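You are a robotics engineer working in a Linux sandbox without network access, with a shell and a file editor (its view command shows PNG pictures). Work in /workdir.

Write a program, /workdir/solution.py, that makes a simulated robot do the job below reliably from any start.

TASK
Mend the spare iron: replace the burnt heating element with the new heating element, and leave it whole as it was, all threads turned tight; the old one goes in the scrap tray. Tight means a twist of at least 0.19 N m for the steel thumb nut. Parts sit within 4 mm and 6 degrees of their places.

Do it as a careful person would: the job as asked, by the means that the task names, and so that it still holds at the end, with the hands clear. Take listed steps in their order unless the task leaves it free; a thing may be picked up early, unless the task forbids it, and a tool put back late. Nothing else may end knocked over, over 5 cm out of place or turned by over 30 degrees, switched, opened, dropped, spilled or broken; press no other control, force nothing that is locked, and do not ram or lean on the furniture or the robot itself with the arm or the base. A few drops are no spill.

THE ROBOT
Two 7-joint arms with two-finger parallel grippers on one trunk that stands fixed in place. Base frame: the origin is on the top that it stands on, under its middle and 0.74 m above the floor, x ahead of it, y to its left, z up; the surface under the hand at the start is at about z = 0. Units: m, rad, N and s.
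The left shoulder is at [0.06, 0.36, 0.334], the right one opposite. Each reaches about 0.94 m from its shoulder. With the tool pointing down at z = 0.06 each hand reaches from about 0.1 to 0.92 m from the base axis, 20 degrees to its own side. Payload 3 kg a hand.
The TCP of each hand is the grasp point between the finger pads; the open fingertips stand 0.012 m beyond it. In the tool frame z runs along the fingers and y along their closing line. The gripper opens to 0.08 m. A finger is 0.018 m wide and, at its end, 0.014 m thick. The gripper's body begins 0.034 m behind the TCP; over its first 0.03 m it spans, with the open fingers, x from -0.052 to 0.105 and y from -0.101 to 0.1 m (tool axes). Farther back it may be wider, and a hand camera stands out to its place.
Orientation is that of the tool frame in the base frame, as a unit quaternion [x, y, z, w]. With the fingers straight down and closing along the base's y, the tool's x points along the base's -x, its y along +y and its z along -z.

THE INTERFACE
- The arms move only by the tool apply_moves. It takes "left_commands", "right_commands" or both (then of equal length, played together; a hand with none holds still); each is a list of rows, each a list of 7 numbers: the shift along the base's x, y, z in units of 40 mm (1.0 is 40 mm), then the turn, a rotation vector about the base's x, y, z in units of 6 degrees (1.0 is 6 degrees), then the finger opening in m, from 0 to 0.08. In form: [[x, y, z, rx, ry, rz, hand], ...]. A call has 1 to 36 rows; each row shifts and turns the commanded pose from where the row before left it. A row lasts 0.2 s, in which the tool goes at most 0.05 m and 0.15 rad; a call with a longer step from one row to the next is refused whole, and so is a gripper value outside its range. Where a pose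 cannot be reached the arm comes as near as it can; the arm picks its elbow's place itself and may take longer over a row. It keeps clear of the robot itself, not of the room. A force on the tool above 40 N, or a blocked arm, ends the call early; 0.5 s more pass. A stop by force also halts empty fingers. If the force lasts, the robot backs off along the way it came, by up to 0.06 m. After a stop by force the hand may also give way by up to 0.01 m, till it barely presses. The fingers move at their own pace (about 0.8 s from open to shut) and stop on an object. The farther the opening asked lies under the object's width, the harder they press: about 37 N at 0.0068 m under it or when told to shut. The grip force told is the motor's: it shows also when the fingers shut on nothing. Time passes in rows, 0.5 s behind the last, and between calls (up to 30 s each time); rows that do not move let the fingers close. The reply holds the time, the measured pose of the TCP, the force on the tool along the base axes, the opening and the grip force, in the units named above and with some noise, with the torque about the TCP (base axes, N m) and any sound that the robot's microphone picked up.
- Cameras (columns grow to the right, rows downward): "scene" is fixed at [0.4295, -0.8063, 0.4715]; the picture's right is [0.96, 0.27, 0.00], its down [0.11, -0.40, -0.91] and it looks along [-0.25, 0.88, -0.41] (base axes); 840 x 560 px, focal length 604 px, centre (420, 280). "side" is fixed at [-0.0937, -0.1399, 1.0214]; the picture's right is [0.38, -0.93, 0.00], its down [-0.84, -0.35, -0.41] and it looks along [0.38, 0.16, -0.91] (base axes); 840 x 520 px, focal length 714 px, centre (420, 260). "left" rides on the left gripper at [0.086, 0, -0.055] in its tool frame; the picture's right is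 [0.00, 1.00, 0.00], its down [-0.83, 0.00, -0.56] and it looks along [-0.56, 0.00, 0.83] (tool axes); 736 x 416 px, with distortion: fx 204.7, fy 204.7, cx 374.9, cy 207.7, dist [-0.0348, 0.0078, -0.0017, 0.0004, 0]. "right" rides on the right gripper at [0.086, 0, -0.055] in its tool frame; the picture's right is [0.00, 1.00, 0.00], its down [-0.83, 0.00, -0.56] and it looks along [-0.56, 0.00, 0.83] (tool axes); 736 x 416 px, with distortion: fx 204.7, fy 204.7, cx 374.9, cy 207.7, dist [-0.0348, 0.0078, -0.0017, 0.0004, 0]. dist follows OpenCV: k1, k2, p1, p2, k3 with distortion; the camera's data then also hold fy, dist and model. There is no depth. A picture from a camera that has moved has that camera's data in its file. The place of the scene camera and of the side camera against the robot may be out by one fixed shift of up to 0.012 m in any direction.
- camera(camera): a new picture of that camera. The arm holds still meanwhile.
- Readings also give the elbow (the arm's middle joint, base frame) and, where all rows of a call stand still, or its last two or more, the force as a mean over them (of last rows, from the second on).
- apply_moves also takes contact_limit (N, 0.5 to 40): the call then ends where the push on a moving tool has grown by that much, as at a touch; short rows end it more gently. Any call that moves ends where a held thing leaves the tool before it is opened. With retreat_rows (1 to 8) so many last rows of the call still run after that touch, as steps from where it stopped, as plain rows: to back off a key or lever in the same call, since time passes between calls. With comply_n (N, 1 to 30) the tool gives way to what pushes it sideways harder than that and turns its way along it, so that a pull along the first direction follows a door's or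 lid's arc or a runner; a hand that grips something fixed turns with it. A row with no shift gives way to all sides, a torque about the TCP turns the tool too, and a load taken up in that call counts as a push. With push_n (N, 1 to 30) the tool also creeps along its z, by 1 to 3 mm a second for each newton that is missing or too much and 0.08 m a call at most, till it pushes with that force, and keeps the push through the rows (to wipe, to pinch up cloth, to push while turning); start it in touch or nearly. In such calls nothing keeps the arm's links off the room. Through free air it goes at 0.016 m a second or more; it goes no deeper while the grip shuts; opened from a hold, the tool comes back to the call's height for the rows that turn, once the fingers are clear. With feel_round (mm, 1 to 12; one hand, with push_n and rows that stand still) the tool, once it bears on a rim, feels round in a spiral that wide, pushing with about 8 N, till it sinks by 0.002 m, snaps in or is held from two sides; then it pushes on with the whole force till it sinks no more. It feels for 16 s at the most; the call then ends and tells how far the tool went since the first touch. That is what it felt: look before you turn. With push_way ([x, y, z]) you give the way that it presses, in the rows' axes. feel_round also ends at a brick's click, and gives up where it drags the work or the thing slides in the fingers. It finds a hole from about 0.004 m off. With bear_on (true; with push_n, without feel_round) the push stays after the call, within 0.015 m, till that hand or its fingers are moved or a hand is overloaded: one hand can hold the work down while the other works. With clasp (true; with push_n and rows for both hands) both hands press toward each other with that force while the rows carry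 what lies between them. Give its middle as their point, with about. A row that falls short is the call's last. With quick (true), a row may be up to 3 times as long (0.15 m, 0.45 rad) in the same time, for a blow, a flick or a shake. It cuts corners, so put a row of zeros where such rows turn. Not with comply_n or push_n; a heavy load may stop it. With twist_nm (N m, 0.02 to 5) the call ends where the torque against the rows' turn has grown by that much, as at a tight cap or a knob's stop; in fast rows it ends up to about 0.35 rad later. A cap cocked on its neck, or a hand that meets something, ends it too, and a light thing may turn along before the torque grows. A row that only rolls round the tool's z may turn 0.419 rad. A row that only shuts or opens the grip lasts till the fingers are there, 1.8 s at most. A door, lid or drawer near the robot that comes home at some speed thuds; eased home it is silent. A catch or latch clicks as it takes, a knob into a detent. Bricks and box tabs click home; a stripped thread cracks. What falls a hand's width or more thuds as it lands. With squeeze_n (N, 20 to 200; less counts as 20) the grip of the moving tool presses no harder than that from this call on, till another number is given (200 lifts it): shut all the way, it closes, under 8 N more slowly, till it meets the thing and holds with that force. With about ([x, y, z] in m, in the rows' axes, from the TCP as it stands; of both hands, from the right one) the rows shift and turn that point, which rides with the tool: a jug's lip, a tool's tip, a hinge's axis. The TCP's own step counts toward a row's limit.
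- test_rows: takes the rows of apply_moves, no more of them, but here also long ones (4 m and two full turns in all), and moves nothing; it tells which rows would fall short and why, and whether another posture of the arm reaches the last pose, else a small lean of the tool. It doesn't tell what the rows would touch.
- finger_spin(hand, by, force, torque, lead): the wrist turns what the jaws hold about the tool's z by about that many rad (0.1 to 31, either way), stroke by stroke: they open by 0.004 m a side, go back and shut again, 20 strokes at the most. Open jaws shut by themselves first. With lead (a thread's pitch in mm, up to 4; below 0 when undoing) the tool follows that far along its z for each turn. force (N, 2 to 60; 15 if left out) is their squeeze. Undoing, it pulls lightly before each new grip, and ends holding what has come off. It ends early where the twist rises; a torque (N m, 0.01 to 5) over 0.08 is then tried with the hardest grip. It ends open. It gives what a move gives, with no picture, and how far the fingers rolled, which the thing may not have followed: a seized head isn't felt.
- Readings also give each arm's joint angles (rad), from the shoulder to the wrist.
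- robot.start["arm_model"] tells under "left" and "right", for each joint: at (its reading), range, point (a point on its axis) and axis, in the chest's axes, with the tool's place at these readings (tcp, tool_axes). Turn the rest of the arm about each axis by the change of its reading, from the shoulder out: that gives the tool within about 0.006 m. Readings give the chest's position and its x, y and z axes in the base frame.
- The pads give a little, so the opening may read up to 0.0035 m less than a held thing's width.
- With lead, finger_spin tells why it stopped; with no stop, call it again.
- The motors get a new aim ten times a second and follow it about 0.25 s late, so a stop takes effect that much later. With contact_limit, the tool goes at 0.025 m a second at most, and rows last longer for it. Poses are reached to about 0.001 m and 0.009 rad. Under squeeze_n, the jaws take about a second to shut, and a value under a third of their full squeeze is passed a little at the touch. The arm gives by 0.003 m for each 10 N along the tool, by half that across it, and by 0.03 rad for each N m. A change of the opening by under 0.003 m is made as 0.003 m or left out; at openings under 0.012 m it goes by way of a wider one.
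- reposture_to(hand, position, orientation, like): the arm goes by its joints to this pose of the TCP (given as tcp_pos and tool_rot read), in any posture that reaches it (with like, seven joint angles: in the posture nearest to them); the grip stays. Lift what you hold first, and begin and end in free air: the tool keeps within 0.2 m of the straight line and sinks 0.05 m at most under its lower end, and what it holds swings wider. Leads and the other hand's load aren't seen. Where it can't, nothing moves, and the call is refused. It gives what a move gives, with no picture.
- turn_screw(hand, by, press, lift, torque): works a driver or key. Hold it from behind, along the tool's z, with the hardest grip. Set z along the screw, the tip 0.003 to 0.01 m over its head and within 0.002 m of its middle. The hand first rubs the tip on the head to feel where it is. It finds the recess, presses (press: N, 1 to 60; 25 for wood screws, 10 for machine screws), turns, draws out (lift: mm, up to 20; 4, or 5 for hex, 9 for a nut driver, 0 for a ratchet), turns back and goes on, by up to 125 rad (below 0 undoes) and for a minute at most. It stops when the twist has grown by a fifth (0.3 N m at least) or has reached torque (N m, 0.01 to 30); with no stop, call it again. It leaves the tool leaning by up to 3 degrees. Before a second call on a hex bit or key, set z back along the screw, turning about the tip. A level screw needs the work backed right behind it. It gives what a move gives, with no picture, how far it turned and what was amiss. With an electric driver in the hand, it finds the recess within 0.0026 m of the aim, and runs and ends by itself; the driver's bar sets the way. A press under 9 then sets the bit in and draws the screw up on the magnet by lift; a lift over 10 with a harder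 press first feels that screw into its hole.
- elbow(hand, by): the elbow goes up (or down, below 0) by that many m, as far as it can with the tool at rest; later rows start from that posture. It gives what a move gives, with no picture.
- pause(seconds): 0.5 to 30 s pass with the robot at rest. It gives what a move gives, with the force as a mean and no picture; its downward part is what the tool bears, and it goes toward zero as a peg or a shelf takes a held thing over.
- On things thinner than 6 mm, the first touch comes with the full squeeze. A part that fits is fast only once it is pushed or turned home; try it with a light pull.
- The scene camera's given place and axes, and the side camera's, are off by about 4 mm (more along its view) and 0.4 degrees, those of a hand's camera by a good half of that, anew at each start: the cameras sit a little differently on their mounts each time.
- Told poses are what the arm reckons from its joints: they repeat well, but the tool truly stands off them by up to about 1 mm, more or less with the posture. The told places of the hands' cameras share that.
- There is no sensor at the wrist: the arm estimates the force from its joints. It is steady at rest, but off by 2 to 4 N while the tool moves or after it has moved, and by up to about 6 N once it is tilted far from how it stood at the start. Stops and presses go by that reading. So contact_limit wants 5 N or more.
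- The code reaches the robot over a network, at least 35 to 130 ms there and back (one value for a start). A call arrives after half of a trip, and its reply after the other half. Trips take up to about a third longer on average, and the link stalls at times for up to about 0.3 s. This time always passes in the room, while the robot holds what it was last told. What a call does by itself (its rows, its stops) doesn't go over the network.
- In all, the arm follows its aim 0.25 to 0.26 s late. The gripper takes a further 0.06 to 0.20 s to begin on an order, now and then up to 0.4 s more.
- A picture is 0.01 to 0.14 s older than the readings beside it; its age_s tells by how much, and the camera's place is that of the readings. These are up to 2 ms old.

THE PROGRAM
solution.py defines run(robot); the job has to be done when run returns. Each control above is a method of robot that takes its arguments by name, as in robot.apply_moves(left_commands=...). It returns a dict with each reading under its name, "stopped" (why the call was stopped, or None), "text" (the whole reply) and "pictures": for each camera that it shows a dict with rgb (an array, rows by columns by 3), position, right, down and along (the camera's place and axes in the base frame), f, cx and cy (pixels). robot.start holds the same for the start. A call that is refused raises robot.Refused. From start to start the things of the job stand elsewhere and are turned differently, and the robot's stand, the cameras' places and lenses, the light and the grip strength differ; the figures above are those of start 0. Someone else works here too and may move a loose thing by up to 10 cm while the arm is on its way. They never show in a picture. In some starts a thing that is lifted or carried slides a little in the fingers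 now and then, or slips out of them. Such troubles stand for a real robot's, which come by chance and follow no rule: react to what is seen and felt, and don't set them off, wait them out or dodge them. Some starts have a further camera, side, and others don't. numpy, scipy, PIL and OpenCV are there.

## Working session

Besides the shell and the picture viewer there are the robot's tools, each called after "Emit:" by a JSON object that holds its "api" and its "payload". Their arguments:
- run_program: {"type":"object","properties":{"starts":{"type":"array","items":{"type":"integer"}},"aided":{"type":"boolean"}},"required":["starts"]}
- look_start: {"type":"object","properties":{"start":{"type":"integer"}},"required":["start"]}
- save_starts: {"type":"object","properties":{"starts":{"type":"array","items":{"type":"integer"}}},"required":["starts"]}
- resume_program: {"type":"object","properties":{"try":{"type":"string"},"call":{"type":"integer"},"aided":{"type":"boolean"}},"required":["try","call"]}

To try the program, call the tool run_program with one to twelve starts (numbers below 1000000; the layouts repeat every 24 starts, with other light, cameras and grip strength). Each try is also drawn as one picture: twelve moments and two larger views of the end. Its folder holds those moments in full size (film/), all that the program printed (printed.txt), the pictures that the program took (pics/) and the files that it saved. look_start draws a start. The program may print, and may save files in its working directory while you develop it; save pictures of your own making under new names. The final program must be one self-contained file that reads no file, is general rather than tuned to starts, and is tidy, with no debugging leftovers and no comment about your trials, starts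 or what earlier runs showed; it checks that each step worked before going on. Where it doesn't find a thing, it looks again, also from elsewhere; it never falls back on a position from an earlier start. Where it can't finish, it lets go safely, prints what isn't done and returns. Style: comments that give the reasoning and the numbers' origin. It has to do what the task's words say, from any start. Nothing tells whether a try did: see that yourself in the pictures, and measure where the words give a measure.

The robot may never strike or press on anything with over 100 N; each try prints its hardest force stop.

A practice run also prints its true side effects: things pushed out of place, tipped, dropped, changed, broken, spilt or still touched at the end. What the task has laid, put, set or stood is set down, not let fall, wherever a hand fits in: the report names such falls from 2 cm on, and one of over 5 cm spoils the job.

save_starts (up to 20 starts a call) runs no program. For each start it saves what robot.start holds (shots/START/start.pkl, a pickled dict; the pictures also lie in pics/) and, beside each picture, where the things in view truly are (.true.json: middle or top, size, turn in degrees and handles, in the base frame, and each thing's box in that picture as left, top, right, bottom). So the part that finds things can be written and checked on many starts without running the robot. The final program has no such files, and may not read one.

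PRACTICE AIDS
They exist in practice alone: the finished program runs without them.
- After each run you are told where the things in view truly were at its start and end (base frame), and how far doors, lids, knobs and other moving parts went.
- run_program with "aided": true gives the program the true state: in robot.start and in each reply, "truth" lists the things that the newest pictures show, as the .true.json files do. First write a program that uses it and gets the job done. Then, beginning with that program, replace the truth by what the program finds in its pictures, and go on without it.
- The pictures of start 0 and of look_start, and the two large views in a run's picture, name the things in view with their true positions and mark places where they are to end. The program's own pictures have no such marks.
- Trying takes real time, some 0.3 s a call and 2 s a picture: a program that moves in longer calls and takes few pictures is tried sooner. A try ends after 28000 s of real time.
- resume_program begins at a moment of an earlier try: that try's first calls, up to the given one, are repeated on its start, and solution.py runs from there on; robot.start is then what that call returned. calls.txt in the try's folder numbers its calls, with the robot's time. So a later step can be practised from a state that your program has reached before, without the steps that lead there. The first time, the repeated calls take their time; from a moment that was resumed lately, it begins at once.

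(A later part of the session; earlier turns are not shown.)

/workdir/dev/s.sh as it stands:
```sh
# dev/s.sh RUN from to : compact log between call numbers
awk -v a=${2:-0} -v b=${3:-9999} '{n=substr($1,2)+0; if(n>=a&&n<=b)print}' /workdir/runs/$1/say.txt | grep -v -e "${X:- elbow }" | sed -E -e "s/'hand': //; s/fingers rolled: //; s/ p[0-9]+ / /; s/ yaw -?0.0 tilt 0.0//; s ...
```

Emit:
{"api": "run_program", "payload": {"starts": [0,7,9,14,2,17,20,22,21,3], "aided": true}}

```text
start 0: the program ran to its end; ended at 2011 s after 652 calls; force stops 0; side effects: none; picture: runs/025_start0/film.png
truly, at the start (base frame, m): heating element middle [0.257, -0.294, 0.019], turned 140.0 degrees; iron cover middle [0.235, -0.047, 0.044], turned -90.0 degrees; iron handle middle [0.235, -0.041, 0.089], turned -90.0 degrees; steel thumb nut middle [0.235, 0.008, 0.134], turned -90.0 degrees; steel thumb nut middle [0.235, -0.09, 0.134], turned -90.0 degrees; scrap top [0.274, 0.247, 0.004], turned -108.0 degrees; spare iron leaflet middle [0.516, -0.062, 0.133], turned -89.0 degrees; spare part board middle [0.291, -0.321, 0.004], turned -92.0 degrees; scrap tray middle [0.274, 0.247, 0.015], turned -108.0 degrees; spare iron sole middle [0.235, -0.05, 0.074], turned -90.0 degrees; repair mat middle [0.235, -0.05, 0.008], turned -90.0 degrees
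truly, at the end (base frame, m): heating element middle [0.234, -0.034, 0.029], turned -90.0 degrees; iron cover middle [0.234, -0.044, 0.044], turned -90.0 degrees; iron handle middle [0.235, -0.039, 0.089], turned -89.0 degrees; steel thumb nut middle [0.234, 0.011, 0.134], turned -160.0 degrees; steel thumb nut middle [0.235, -0.087, 0.134], turned 23.0 degrees; burnt heating element middle [0.274, 0.246, 0.015], turned -109.0 degrees; scrap top [0.274, 0.247, 0.004], turned -108.0 degrees; olive t-shirt middle [0.373, -0.546, 0.049], its own corners (two of the hem, then the upper outer ends) [[0.39, -0.625, 0.006], [0.361, -0.53, 0.005], [0.481, -0.617, 0.017], [0.317, -0.61, 0.005]], the middle of its top edge [0.41, -0.463, 0.011], 11% lying open; pressing cloth middle [0.168, -0.563, 0.023], its own corners [[0.121, -0.641, 0.026], [0.22, -0.636, 0.01], [0.213, -0.489, 0.03], [0.079, -0.504, 0.029]], 31% lying open; cloth dish middle [0.17, -0.57, 0.013], turned -90.0 degrees; tee tub middle [0.39, -0.545, 0.04], turned -90.0 degrees; spare part board middle [0.291, -0.321, 0.004], turned -92.0 degrees; door lever middle [0.672, 0.762, 0.281], turned to -0.0 degrees (shut 0.0, open 40.0)
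truly, parts that move: door lever turns from 0 (shut) to 40 (open) degrees: -0 at the start, -0 to -0 on the way, -0 at the end
[652 p154 2011s] END cpu 54 real 3528

start 7: the program ran to its end; ended at 1422 s after 292 calls; force stops 0; side effects: none; picture: runs/025_start7/film.png
truly, at the start (base frame, m): heating element middle [0.226, -0.447, 0.019], turned -175.0 degrees; iron cover middle [0.235, -0.147, 0.044], turned -90.0 degrees; iron handle middle [0.235, -0.141, 0.089], turned -90.0 degrees; steel thumb nut middle [0.235, -0.092, 0.134], turned -90.0 degrees; steel thumb nut middle [0.235, -0.19, 0.134], turned -90.0 degrees; scrap top [0.347, 0.156, 0.004], turned -91.0 degrees; spare part board middle [0.253, -0.412, 0.004], turned -83.0 degrees; olive t-shirt middle [0.373, -0.646, 0.049], its own corners (two of the hem, then the upper outer ends) [[0.39, -0.725, 0.006], [0.361, -0.63, 0.005], [0.481, -0.717, 0.017], [0.317, -0.71, 0.005]], the middle of its top edge [0.41, -0.563, 0.011], 11% lying open; spare iron leaflet middle [0.505, -0.214, 0.133], turned -87.0 degrees; tee tub middle [0.39, -0.645, 0.04], turned -90.0 degrees; pressing cloth middle [0.168, -0.663, 0.023], its own corners [[0.121, -0.741, 0.026], [0.22, -0.736, 0.01], [0.213, -0.589, 0.03], [0.079, -0.604, 0.029]], 31% lying open; scrap tray middle [0.347, 0.156, 0.015], turned -91.0 degrees; spare iron sole middle [0.235, -0.15, 0.074], turned -90.0 degrees; cloth dish middle [0.17, -0.67, 0.013], turned -90.0 degrees; repair mat middle [0.235, -0.15, 0.008], turned -90.0 degrees
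truly, at the end (base frame, m): heating element middle [0.226, -0.446, 0.019], turned -175.0 degrees; iron cover middle [0.503, 0.122, 0.026], turned -120.0 degrees; iron handle middle [0.534, 0.288, 0.037], turned -30.0 degrees; steel thumb nut middle [0.398, 0.335, 0.009], turned 173.0 degrees; steel thumb nut middle [0.249, 0.034, 0.009], turned 65.0 degrees; burnt heating element middle [0.347, 0.155, 0.015], turned -91.0 degrees; scrap top [0.347, 0.156, 0.004], turned -91.0 degrees; spare part board middle [0.253, -0.412, 0.004], turned -83.0 degrees; olive t-shirt middle [0.373, -0.646, 0.049], its own corners (two of the hem, then the upper outer ends) [[0.39, -0.725, 0.006], [0.361, -0.63, 0.005], [0.481, -0.717, 0.017], [0.317, -0.71, 0.005]], the middle of its top edge [0.41, -0.563, 0.011], 11% lying open; pressing cloth middle [0.168, -0.663, 0.023], its own corners [[0.121, -0.741, 0.026], [0.22, -0.736, 0.01], [0.213, -0.589, 0.03], [0.079, -0.604, 0.029]], 31% lying open; tee tub middle [0.39, -0.645, 0.04], turned -90.0 degrees; repair mat middle [0.235, -0.15, 0.008], turned -90.0 degrees; spare iron sole middle [0.235, -0.15, 0.075], turned -89.0 degrees; spare iron leaflet middle [0.505, -0.214, 0.133], turned -87.0 degrees; cloth dish middle [0.17, -0.67, 0.013], turned -90.0 degrees; door lever middle [0.672, 0.662, 0.281], turned to -0.0 degrees (shut 0.0, open 40.0)
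truly, parts that move: door lever turns from 0 (shut) to 40 (open) degrees: -0 at the start, -0 to -0 on the way, -0 at the end
The iron is not mended: the new element can't be set down as it sits in the fingers.
[292 p67 1422s] END cpu 42 real 2464

start 9: the program ran to its end; ended at 1189 s after 387 calls; force stops 2, the hardest at 75 N; side effects: si sole was pushed out of place; picture: runs/025_start9/film.png
truly, at the start (base frame, m): heating element middle [0.309, -0.298, 0.019], turned -176.0 degrees; iron cover middle [0.235, -0.097, 0.044], turned -90.0 degrees; iron handle middle [0.235, -0.091, 0.089], turned -90.0 degrees; steel thumb nut middle [0.235, -0.042, 0.134], turned -90.0 degrees; steel thumb nut middle [0.235, -0.14, 0.134], turned -90.0 degrees; scrap top [0.279, 0.185, 0.004], turned -89.0 degrees; spare iron leaflet middle [0.512, -0.187, 0.133], turned -91.0 degrees; spare part board middle [0.315, -0.36, 0.004], turned -90.0 degrees; olive t-shirt middle [0.373, -0.596, 0.049], its own corners (two of the hem, then the upper outer ends) [[0.39, -0.675, 0.006], [0.361, -0.58, 0.005], [0.481, -0.667, 0.017], [0.317, -0.66, 0.005]], the middle of its top edge [0.41, -0.513, 0.011], 11% lying open; tee tub middle [0.39, -0.595, 0.04], turned -90.0 degrees; scrap tray middle [0.279, 0.185, 0.015], turned -89.0 degrees; spare iron sole middle [0.235, -0.1, 0.074], turned -90.0 degrees; repair mat middle [0.235, -0.1, 0.008], turned -90.0 degrees
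truly, at the end (base frame, m): heating element middle [0.433, 0.173, 0.021], turned -107.0 degrees; iron cover middle [0.428, 0.162, 0.105], turned -106.0 degrees; iron handle middle [0.461, 0.32, 0.037], turned -30.0 degrees; steel thumb nut middle [0.565, 0.305, 0.009], turned -69.0 degrees; steel thumb nut middle [0.55, 0.215, 0.009], turned 33.0 degrees; burnt heating element middle [0.279, 0.184, 0.015], turned -89.0 degrees; scrap top [0.279, 0.185, 0.004], turned -89.0 degrees; spare iron sole middle [0.429, 0.16, 0.067], turned -107.0 degrees; olive t-shirt middle [0.373, -0.596, 0.049], its own corners (two of the hem, then the upper outer ends) [[0.39, -0.675, 0.006], [0.361, -0.58, 0.005], [0.481, -0.667, 0.017], [0.317, -0.66, 0.005]], the middle of its top edge [0.41, -0.513, 0.011], 11% lying open; pressing cloth middle [0.168, -0.613, 0.023], its own corners [[0.121, -0.691, 0.026], [0.22, -0.686, 0.01], [0.213, -0.539, 0.03], [0.079, -0.554, 0.029]], 31% lying open; scrap tray middle [0.279, 0.185, 0.015], turned -89.0 degrees; tee tub middle [0.39, -0.595, 0.04], turned -90.0 degrees; cloth dish middle [0.17, -0.62, 0.013], turned -90.0 degrees; spare part board middle [0.315, -0.36, 0.004], turned -90.0 degrees; spare iron leaflet middle [0.512, -0.187, 0.133], turned -91.0 degrees; repair mat middle [0.235, -0.1, 0.008], turned -90.0 degrees
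The iron is not mended: the left hand did not get to [0.43  0.161 0.104] stopped in row 7 (left hand): the force on the tool passed its limit at 75 N (the readings are from after the stop); the commanded pose is now the measured one.
[387 p97 1189s] END cpu 47 real 2040

start 14: the program ran to its end; ended at 2231 s after 637 calls; force stops 0; side effects: none; picture: runs/025_start14/film.png
truly, at the start (base frame, m): heating element middle [0.348, -0.326, 0.023], turned -26.0 degrees; iron cover middle [0.285, -0.097, 0.044], turned -90.0 degrees; iron handle middle [0.285, -0.091, 0.089], turned -90.0 degrees; steel thumb nut middle [0.285, -0.042, 0.134], turned -90.0 degrees; steel thumb nut middle [0.285, -0.14, 0.134], turned -90.0 degrees; scrap top [0.332, 0.21, 0.004], turned -80.0 degrees; spare iron leaflet middle [0.562, -0.114, 0.133], turned -89.0 degrees; scrap tray middle [0.332, 0.21, 0.015], turned -80.0 degrees; spare part board middle [0.376, -0.365, 0.004], turned -91.0 degrees; spare iron sole middle [0.285, -0.1, 0.074], turned -90.0 degrees; repair mat middle [0.285, -0.1, 0.008], turned -90.0 degrees
truly, at the end (base frame, m): heating element middle [0.283, -0.088, 0.029], turned -91.0 degrees; iron cover middle [0.283, -0.098, 0.044], turned -91.0 degrees; iron handle middle [0.283, -0.091, 0.089], turned -91.0 degrees; steel thumb nut middle [0.284, -0.042, 0.134], turned 90.0 degrees; steel thumb nut middle [0.283, -0.14, 0.134], turned 22.0 degrees; burnt heating element middle [0.333, 0.209, 0.015], turned -80.0 degrees; scrap top [0.332, 0.21, 0.004], turned -80.0 degrees; pressing cloth middle [0.217, -0.613, 0.023], its own corners [[0.17, -0.691, 0.026], [0.27, -0.686, 0.01], [0.263, -0.539, 0.03], [0.129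, -0.554, 0.029]], 31% lying open; cloth dish middle [0.22, -0.62, 0.013], turned -90.0 degrees; olive t-shirt middle [0.422, -0.596, 0.049], its own corners (two of the hem, then the upper outer ends) [[0.44, -0.675, 0.006], [0.411, -0.58, 0.005], [0.531, -0.667, 0.017], [0.366, -0.66, 0.005]], the middle of its top edge [0.46, -0.513, 0.011], 11% lying open; tee tub middle [0.44, -0.595, 0.04], turned -90.0 degrees; spare part board middle [0.376, -0.365, 0.004], turned -91.0 degrees
truly, parts that move: door lever turns from 0 (shut) to 40 (open) degrees: -0 at the start, -0 to -0 on the way, -0 at the end
[637 p161 2231s] END cpu 53 real 4140

start 2: the program ran to its end; ended at 1143 s after 356 calls; force stops 2, the hardest at 49 N; side effects: si sole was pushed out of place; picture: runs/025_start2/film.png
truly, at the start (base frame, m): heating element middle [0.346, -0.301, 0.019], turned 67.0 degrees; iron cover middle [0.285, -0.047, 0.044], turned -90.0 degrees; iron handle middle [0.285, -0.041, 0.089], turned -90.0 degrees; steel thumb nut middle [0.285, 0.008, 0.134], turned -90.0 degrees; steel thumb nut middle [0.285, -0.09, 0.134], turned -90.0 degrees; scrap top [0.343, 0.261, 0.004], turned -111.0 degrees; spare iron leaflet middle [0.585, -0.05, 0.133], turned -90.0 degrees; spare part board middle [0.322, -0.309, 0.004], turned -98.0 degrees; scrap tray middle [0.343, 0.261, 0.015], turned -111.0 degrees; olive t-shirt middle [0.422, -0.546, 0.049], its own corners (two of the hem, then the upper outer ends) [[0.44, -0.625, 0.006], [0.411, -0.53, 0.005], [0.531, -0.617, 0.017], [0.366, -0.61, 0.005]], the middle of its top edge [0.46, -0.463, 0.011], 11% lying open; spare iron sole middle [0.285, -0.05, 0.074], turned -90.0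 degrees; repair mat middle [0.285, -0.05, 0.008], turned -90.0 degrees; tee tub middle [0.44, -0.545, 0.04], turned -90.0 degrees
truly, at the end (base frame, m): heating element middle [0.534, 0.28, 0.021], turned -133.0 degrees; iron cover middle [0.533, 0.264, 0.099], turned -147.0 degrees; iron handle middle [0.527, 0.405, 0.037], turned -120.0 degrees; steel thumb nut middle [0.451, 0.419, 0.009], turned 10.0 degrees; steel thumb nut middle [0.288, 0.12, 0.009], turned 42.0 degrees; burnt heating element middle [0.344, 0.259, 0.015], turned -111.0 degrees; scrap top [0.343, 0.261, 0.004], turned -111.0 degrees; spare iron sole middle [0.525, 0.27, 0.067], turned -133.0 degrees; pressing cloth middle [0.217, -0.563, 0.023], its own corners [[0.17, -0.641, 0.026], [0.27, -0.636, 0.01], [0.263, -0.489, 0.03], [0.129, -0.504, 0.029]], 31% lying open; cloth dish middle [0.22, -0.57, 0.013], turned -90.0 degrees; olive t-shirt middle [0.422, -0.546, 0.049], its own corners (two of the hem, then the upper outer ends) [[0.44, -0.625, 0.006], [0.411, -0.53, 0.005], [0.531, -0.617, 0.017], [0.366, -0.61, 0.005]], the middle of its top edge [0.46, -0.463, 0.011], 11% lying open; scrap tray middle [0.343, 0.261, 0.015], turned -111.0 degrees; tee tub middle [0.44, -0.545, 0.04], turned -90.0 degrees; spare iron leaflet middle [0.585, -0.05, 0.133], turned -90.0 degrees; spare part board middle [0.322, -0.309, 0.004], turned -98.0 degrees; repair mat middle [0.284, -0.05, 0.008], turned -90.0 degrees
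The iron is not mended: the left hand did not get to [0.534 0.263 0.103] stopped in row 11 (left hand): the force on the tool passed its limit at 49 N (the readings are from after the stop); the commanded pose is now the measured one.
[356 p82 1143s] END cpu 44 real 1994

start 17: the program ran to its end; ended at 2076 s after 634 calls; force stops 1, the hardest at 40 N; side effects: none; picture: runs/025_start17/film.png
truly, at the start (base frame, m): heating element middle [0.337, -0.26, 0.019], turned -164.0 degrees; iron cover middle [0.285, -0.047, 0.044], turned -90.0 degrees; iron handle middle [0.285, -0.041, 0.089], turned -90.0 degrees; steel thumb nut middle [0.285, 0.008, 0.134], turned -90.0 degrees; steel thumb nut middle [0.285, -0.09, 0.134], turned -90.0 degrees; scrap top [0.355, 0.269, 0.004], turned -88.0 degrees; spare part board middle [0.362, -0.309, 0.004], turned -86.0 degrees; spare iron leaflet middle [0.562, -0.026, 0.133], turned -92.0 degrees; olive t-shirt middle [0.422, -0.546, 0.049], its own corners (two of the hem, then the upper outer ends) [[0.44, -0.625, 0.006], [0.411, -0.53, 0.005], [0.531, -0.617, 0.017], [0.366, -0.61, 0.005]], the middle of its top edge [0.46, -0.463, 0.011], 11% lying open; scrap tray middle [0.355, 0.269, 0.015], turned -88.0 degrees; tee tub middle [0.44, -0.545, 0.04], turned -90.0 degrees; spare iron sole middle [0.285, -0.05, 0.074], turned -90.0 degrees; repair mat middle [0.285, -0.05, 0.008], turned -90.0 degrees
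truly, at the end (base frame, m): heating element middle [0.284, -0.037, 0.029], turned -89.0 degrees; iron cover middle [0.283, -0.045, 0.044], turned -90.0 degrees; iron handle middle [0.283, -0.041, 0.089], turned -89.0 degrees; steel thumb nut middle [0.283, 0.009, 0.134], turned 177.0 degrees; steel thumb nut middle [0.284, -0.089, 0.134], turned 20.0 degrees; burnt heating element middle [0.355, 0.267, 0.015], turned -88.0 degrees; scrap top [0.355, 0.269, 0.004], turned -88.0 degrees; pressing cloth middle [0.217, -0.563, 0.023], its own corners [[0.17, -0.641, 0.026], [0.27, -0.636, 0.01], [0.263, -0.489, 0.03], [0.129, -0.504, 0.029]], 31% lying open; cloth dish middle [0.22, -0.57, 0.013], turned -90.0 degrees; olive t-shirt middle [0.422, -0.546, 0.049], its own corners (two of the hem, then the upper outer ends) [[0.44, -0.625, 0.006], [0.411, -0.53, 0.005], [0.531, -0.617, 0.017], [0.366, -0.61, 0.005]], the middle of its top edge [0.46, -0.463, 0.011], 11% lying open; tee tub middle [0.44, -0.545, 0.04], turned -90.0 degrees; spare part board middle [0.362, -0.309, 0.004], turned -86.0 degrees; scrap tray middle [0.355, 0.269, 0.015], turned -88.0 degrees
truly, parts that move: door lever turns from 0 (shut) to 40 (open) degrees: -0 at the start, -0 to -0 on the way, -0 at the end
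[634 p153 2076s] END cpu 48 real 3673

start 20: the program ran to its end; ended at 1423 s after 496 calls; force stops 0; side effects: none; picture: runs/025_start20/film.png
truly, at the start (base frame, m): heating element middle [0.274, -0.383, 0.017], turned 155.0 degrees; iron cover middle [0.285, -0.097, 0.044], turned -90.0 degrees; iron handle middle [0.285, -0.091, 0.089], turned -90.0 degrees; steel thumb nut middle [0.285, -0.042, 0.134], turned -90.0 degrees; steel thumb nut middle [0.285, -0.14, 0.134], turned -90.0 degrees; scrap top [0.368, 0.173, 0.004], turned -94.0 degrees; spare iron leaflet middle [0.573, -0.125, 0.133], turned -87.0 degrees; spare part board middle [0.365, -0.36, 0.004], turned -90.0 degrees; scrap tray middle [0.368, 0.173, 0.015], turned -94.0 degrees; olive t-shirt middle [0.423, -0.596, 0.049], its own corners (two of the hem, then the upper outer ends) [[0.44, -0.675, 0.006], [0.411, -0.58, 0.005], [0.531, -0.667, 0.017], [0.367, -0.66, 0.005]], the middle of its top edge [0.46, -0.513, 0.011], 11% lying open; tee tub middle [0.44, -0.595, 0.04], turned -90.0 degrees; spare iron sole middle [0.285, -0.1, 0.074], turned -90.0 degrees; repair mat middle [0.285, -0.1, 0.008], turned -90.0 degrees
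truly, at the end (base frame, m): heating element middle [0.282, -0.089, 0.029], turned -90.0 degrees; iron cover middle [0.283, -0.098, 0.044], turned -90.0 degrees; iron handle middle [0.284, -0.092, 0.089], turned -90.0 degrees; steel thumb nut middle [0.528, 0.328, 0.009], turned -53.0 degrees; steel thumb nut middle [0.283, -0.14, 0.134], turned 23.0 degrees; burnt heating element middle [0.368, 0.172, 0.015], turned -94.0 degrees; scrap top [0.368, 0.173, 0.004], turned -94.0 degrees; pressing cloth middle [0.218, -0.613, 0.023], its own corners [[0.171, -0.691, 0.026], [0.27, -0.686, 0.01], [0.263, -0.538, 0.03], [0.129, -0.554, 0.029]], 31% lying open; cloth dish middle [0.22, -0.62, 0.013], turned -90.0 degrees; olive t-shirt middle [0.423, -0.596, 0.049], its own corners (two of the hem, then the upper outer ends) [[0.44, -0.675, 0.006], [0.411, -0.58, 0.005], [0.531, -0.667, 0.017], [0.367, -0.66, 0.005]], the middle of its top edge [0.46, -0.513, 0.011], 11% lying open; tee tub middle [0.44, -0.595, 0.04], turned -90.0 degrees; scrap tray middle [0.368, 0.173, 0.015], turned -94.0 degrees; spare part board middle [0.366, -0.36, 0.004], turned -90.0 degrees
truly, parts that move: door lever turns from 0 (shut) to 40 (open) degrees: -0 at the start, -0 to -0 on the way, -0 at the end
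The iron is not mended: neither hand can take the rear nut where it lies.
[496 p121 1423s] END cpu 51 real 2493

start 22: the program ran to its end; ended at 1805 s after 567 calls; force stops 0; side effects: none; picture: runs/025_start22/film.png
truly, at the start (base frame, m): heating element middle [0.357, -0.408, 0.019], turned 156.0 degrees; iron cover middle [0.285, -0.097, 0.044], turned -90.0 degrees; iron handle middle [0.285, -0.091, 0.089], turned -90.0 degrees; steel thumb nut middle [0.285, -0.042, 0.134], turned -90.0 degrees; steel thumb nut middle [0.285, -0.14, 0.134], turned -90.0 degrees; scrap top [0.347, 0.203, 0.004], turned -84.0 degrees; spare iron leaflet middle [0.573, -0.166, 0.133], turned -87.0 degrees; spare part board middle [0.36, -0.365, 0.004], turned -82.0 degrees; scrap tray middle [0.347, 0.203, 0.015], turned -84.0 degrees; spare iron sole middle [0.285, -0.1, 0.074], turned -90.0 degrees
truly, at the end (base frame, m): heating element middle [0.283, -0.086, 0.029], turned -90.0 degrees; iron cover middle [0.285, -0.096, 0.044], turned -90.0 degrees; iron handle middle [0.285, -0.09, 0.089], turned -89.0 degrees; steel thumb nut middle [0.284, -0.041, 0.134], turned -16.0 degrees; steel thumb nut middle [0.284, -0.139, 0.134], turned 21.0 degrees; burnt heating element middle [0.348, 0.202, 0.015], turned -84.0 degrees; scrap top [0.347, 0.203, 0.004], turned -84.0 degrees; pressing cloth middle [0.217, -0.613, 0.023], its own corners [[0.17, -0.691, 0.026], [0.27, -0.686, 0.01], [0.263, -0.539, 0.03], [0.129, -0.554, 0.029]], 31% lying open; cloth dish middle [0.22, -0.62, 0.013], turned -90.0 degrees; olive t-shirt middle [0.422, -0.596, 0.049], its own corners (two of the hem, then the upper outer ends) [[0.44, -0.675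, 0.006], [0.411, -0.58, 0.005], [0.531, -0.667, 0.017], [0.366, -0.66, 0.005]], the middle of its top edge [0.46, -0.513, 0.011], 11% lying open; tee tub middle [0.44, -0.595, 0.04], turned -90.0 degrees; spare part board middle [0.36, -0.365, 0.004], turned -82.0 degrees
[567 p144 1805s] END cpu 50 real 3182

start 21: the program ran to its end; ended at 2160 s after 675 calls; force stops 0; side effects: none; picture: runs/025_start21/film.png
truly, at the start (base frame, m): heating element middle [0.238, -0.253, 0.019], turned -178.0 degrees; iron cover middle [0.235, -0.047, 0.044], turned -90.0 degrees; iron handle middle [0.235, -0.041, 0.089], turned -90.0 degrees; steel thumb nut middle [0.235, 0.008, 0.134], turned -90.0 degrees; steel thumb nut middle [0.235, -0.09, 0.134], turned -90.0 degrees; scrap top [0.273, 0.218, 0.004], turned -82.0 degrees; spare iron leaflet middle [0.51, -0.067, 0.133], turned -86.0 degrees; scrap tray middle [0.273, 0.218, 0.015], turned -82.0 degrees; spare part board middle [0.32, -0.3, 0.004], turned -86.0 degrees; spare iron sole middle [0.235, -0.05, 0.074], turned -90.0 degrees; repair mat middle [0.235, -0.05, 0.008], turned -90.0 degrees; olive t-shirt middle [0.372, -0.546, 0.049], its own corners (two of the hem, then the upper outer ends) [[0.39, -0.625, 0.006], [0.361, -0.53, 0.005], [0.481, -0.617, 0.017], [0.316, -0.61, 0.005]], the middle of its top edge [0.41, -0.463, 0.011], 11% lying open
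truly, at the end (base frame, m): heating element middle [0.233, -0.036, 0.029], turned -91.0 degrees; iron cover middle [0.233, -0.045, 0.044], turned -92.0 degrees; iron handle middle [0.234, -0.039, 0.089], turned -91.0 degrees; steel thumb nut middle [0.234, 0.01, 0.134], turned 113.0 degrees; steel thumb nut middle [0.233, -0.088, 0.134], turned 19.0 degrees; burnt heating element middle [0.286, 0.207, 0.015], turned -82.0 degrees; scrap top [0.273, 0.218, 0.004], turned -82.0 degrees; olive t-shirt middle [0.372, -0.546, 0.049], its own corners (two of the hem, then the upper outer ends) [[0.39, -0.625, 0.006], [0.361, -0.53, 0.005], [0.481, -0.617, 0.017], [0.316, -0.61, 0.005]], the middle of its top edge [0.41, -0.463, 0.011], 11% lying open; pressing cloth middle [0.167, -0.563, 0.023], its own corners [[0.12, -0.641, 0.026], [0.22, -0.636, 0.01], [0.213, -0.489, 0.03], [0.079, -0.504, 0.029]], 31% lying open; cloth dish middle [0.17, -0.57, 0.013], turned -90.0 degrees; tee tub middle [0.39, -0.545, 0.04], turned -90.0 degrees; spare part board middle [0.32, -0.3, 0.004], turned -86.0 degrees
[675 p157 2160s] END cpu 51 real 3984

start 3: the program ran to its end; ended at 1968 s after 595 calls; force stops 0; side effects: none; picture: runs/025_start3/film.png
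truly, at the start (base frame, m): heating element middle [0.251, -0.38, 0.019], turned -107.0 degrees; iron cover middle [0.235, -0.097, 0.044], turned -90.0 degrees; iron handle middle [0.235, -0.091, 0.089], turned -90.0 degrees; steel thumb nut middle [0.235, -0.042, 0.134], turned -90.0 degrees; steel thumb nut middle [0.235, -0.14, 0.134], turned -90.0 degrees; scrap top [0.29, 0.199, 0.004], turned -89.0 degrees; spare iron leaflet middle [0.527, -0.061, 0.133], turned -91.0 degrees; scrap tray middle [0.29, 0.199, 0.015], turned -89.0 degrees; spare part board middle [0.31, -0.357, 0.004], turned -81.0 degrees; olive t-shirt middle [0.373, -0.596, 0.049], its own corners (two of the hem, then the upper outer ends) [[0.39, -0.675, 0.006], [0.361, -0.58, 0.005], [0.481, -0.667, 0.017], [0.317, -0.66, 0.005]], the middle of its top edge [0.41, -0.513, 0.011], 11% lying open; spare iron sole middle [0.235, -0.1, 0.074], turned -90.0 degrees; repair mat middle [0.235, -0.1, 0.008], turned -90.0 degrees; tee tub middle [0.39, -0.595, 0.04], turned -90.0 degrees
truly, at the end (base frame, m): heating element middle [0.235, -0.087, 0.029], turned -90.0 degrees; iron cover middle [0.235, -0.097, 0.044], turned -91.0 degrees; iron handle middle [0.234, -0.091, 0.089], turned -91.0 degrees; steel thumb nut middle [0.235, -0.042, 0.134], turned -123.0 degrees; steel thumb nut middle [0.234, -0.14, 0.134], turned 128.0 degrees; burnt heating element middle [0.29, 0.198, 0.015], turned -90.0 degrees; scrap top [0.29, 0.199, 0.004], turned -89.0 degrees; olive t-shirt middle [0.373, -0.596, 0.049], its own corners (two of the hem, then the upper outer ends) [[0.39, -0.675, 0.006], [0.361, -0.58, 0.005], [0.481, -0.667, 0.017], [0.317, -0.66, 0.005]], the middle of its top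 edge [0.41, -0.513, 0.011], 11% lying open; pressing cloth middle [0.168, -0.613, 0.023], its own corners [[0.121, -0.691, 0.026], [0.22, -0.686, 0.01], [0.213, -0.539, 0.03], [0.079, -0.554, 0.029]], 31% lying open; tee tub middle [0.39, -0.595, 0.04], turned -90.0 degrees; cloth dish middle [0.17, -0.62, 0.013], turned -90.0 degrees; spare part board middle [0.31, -0.357, 0.004], turned -81.0 degrees
[595 p146 1968s] END cpu 44 real 3565
```

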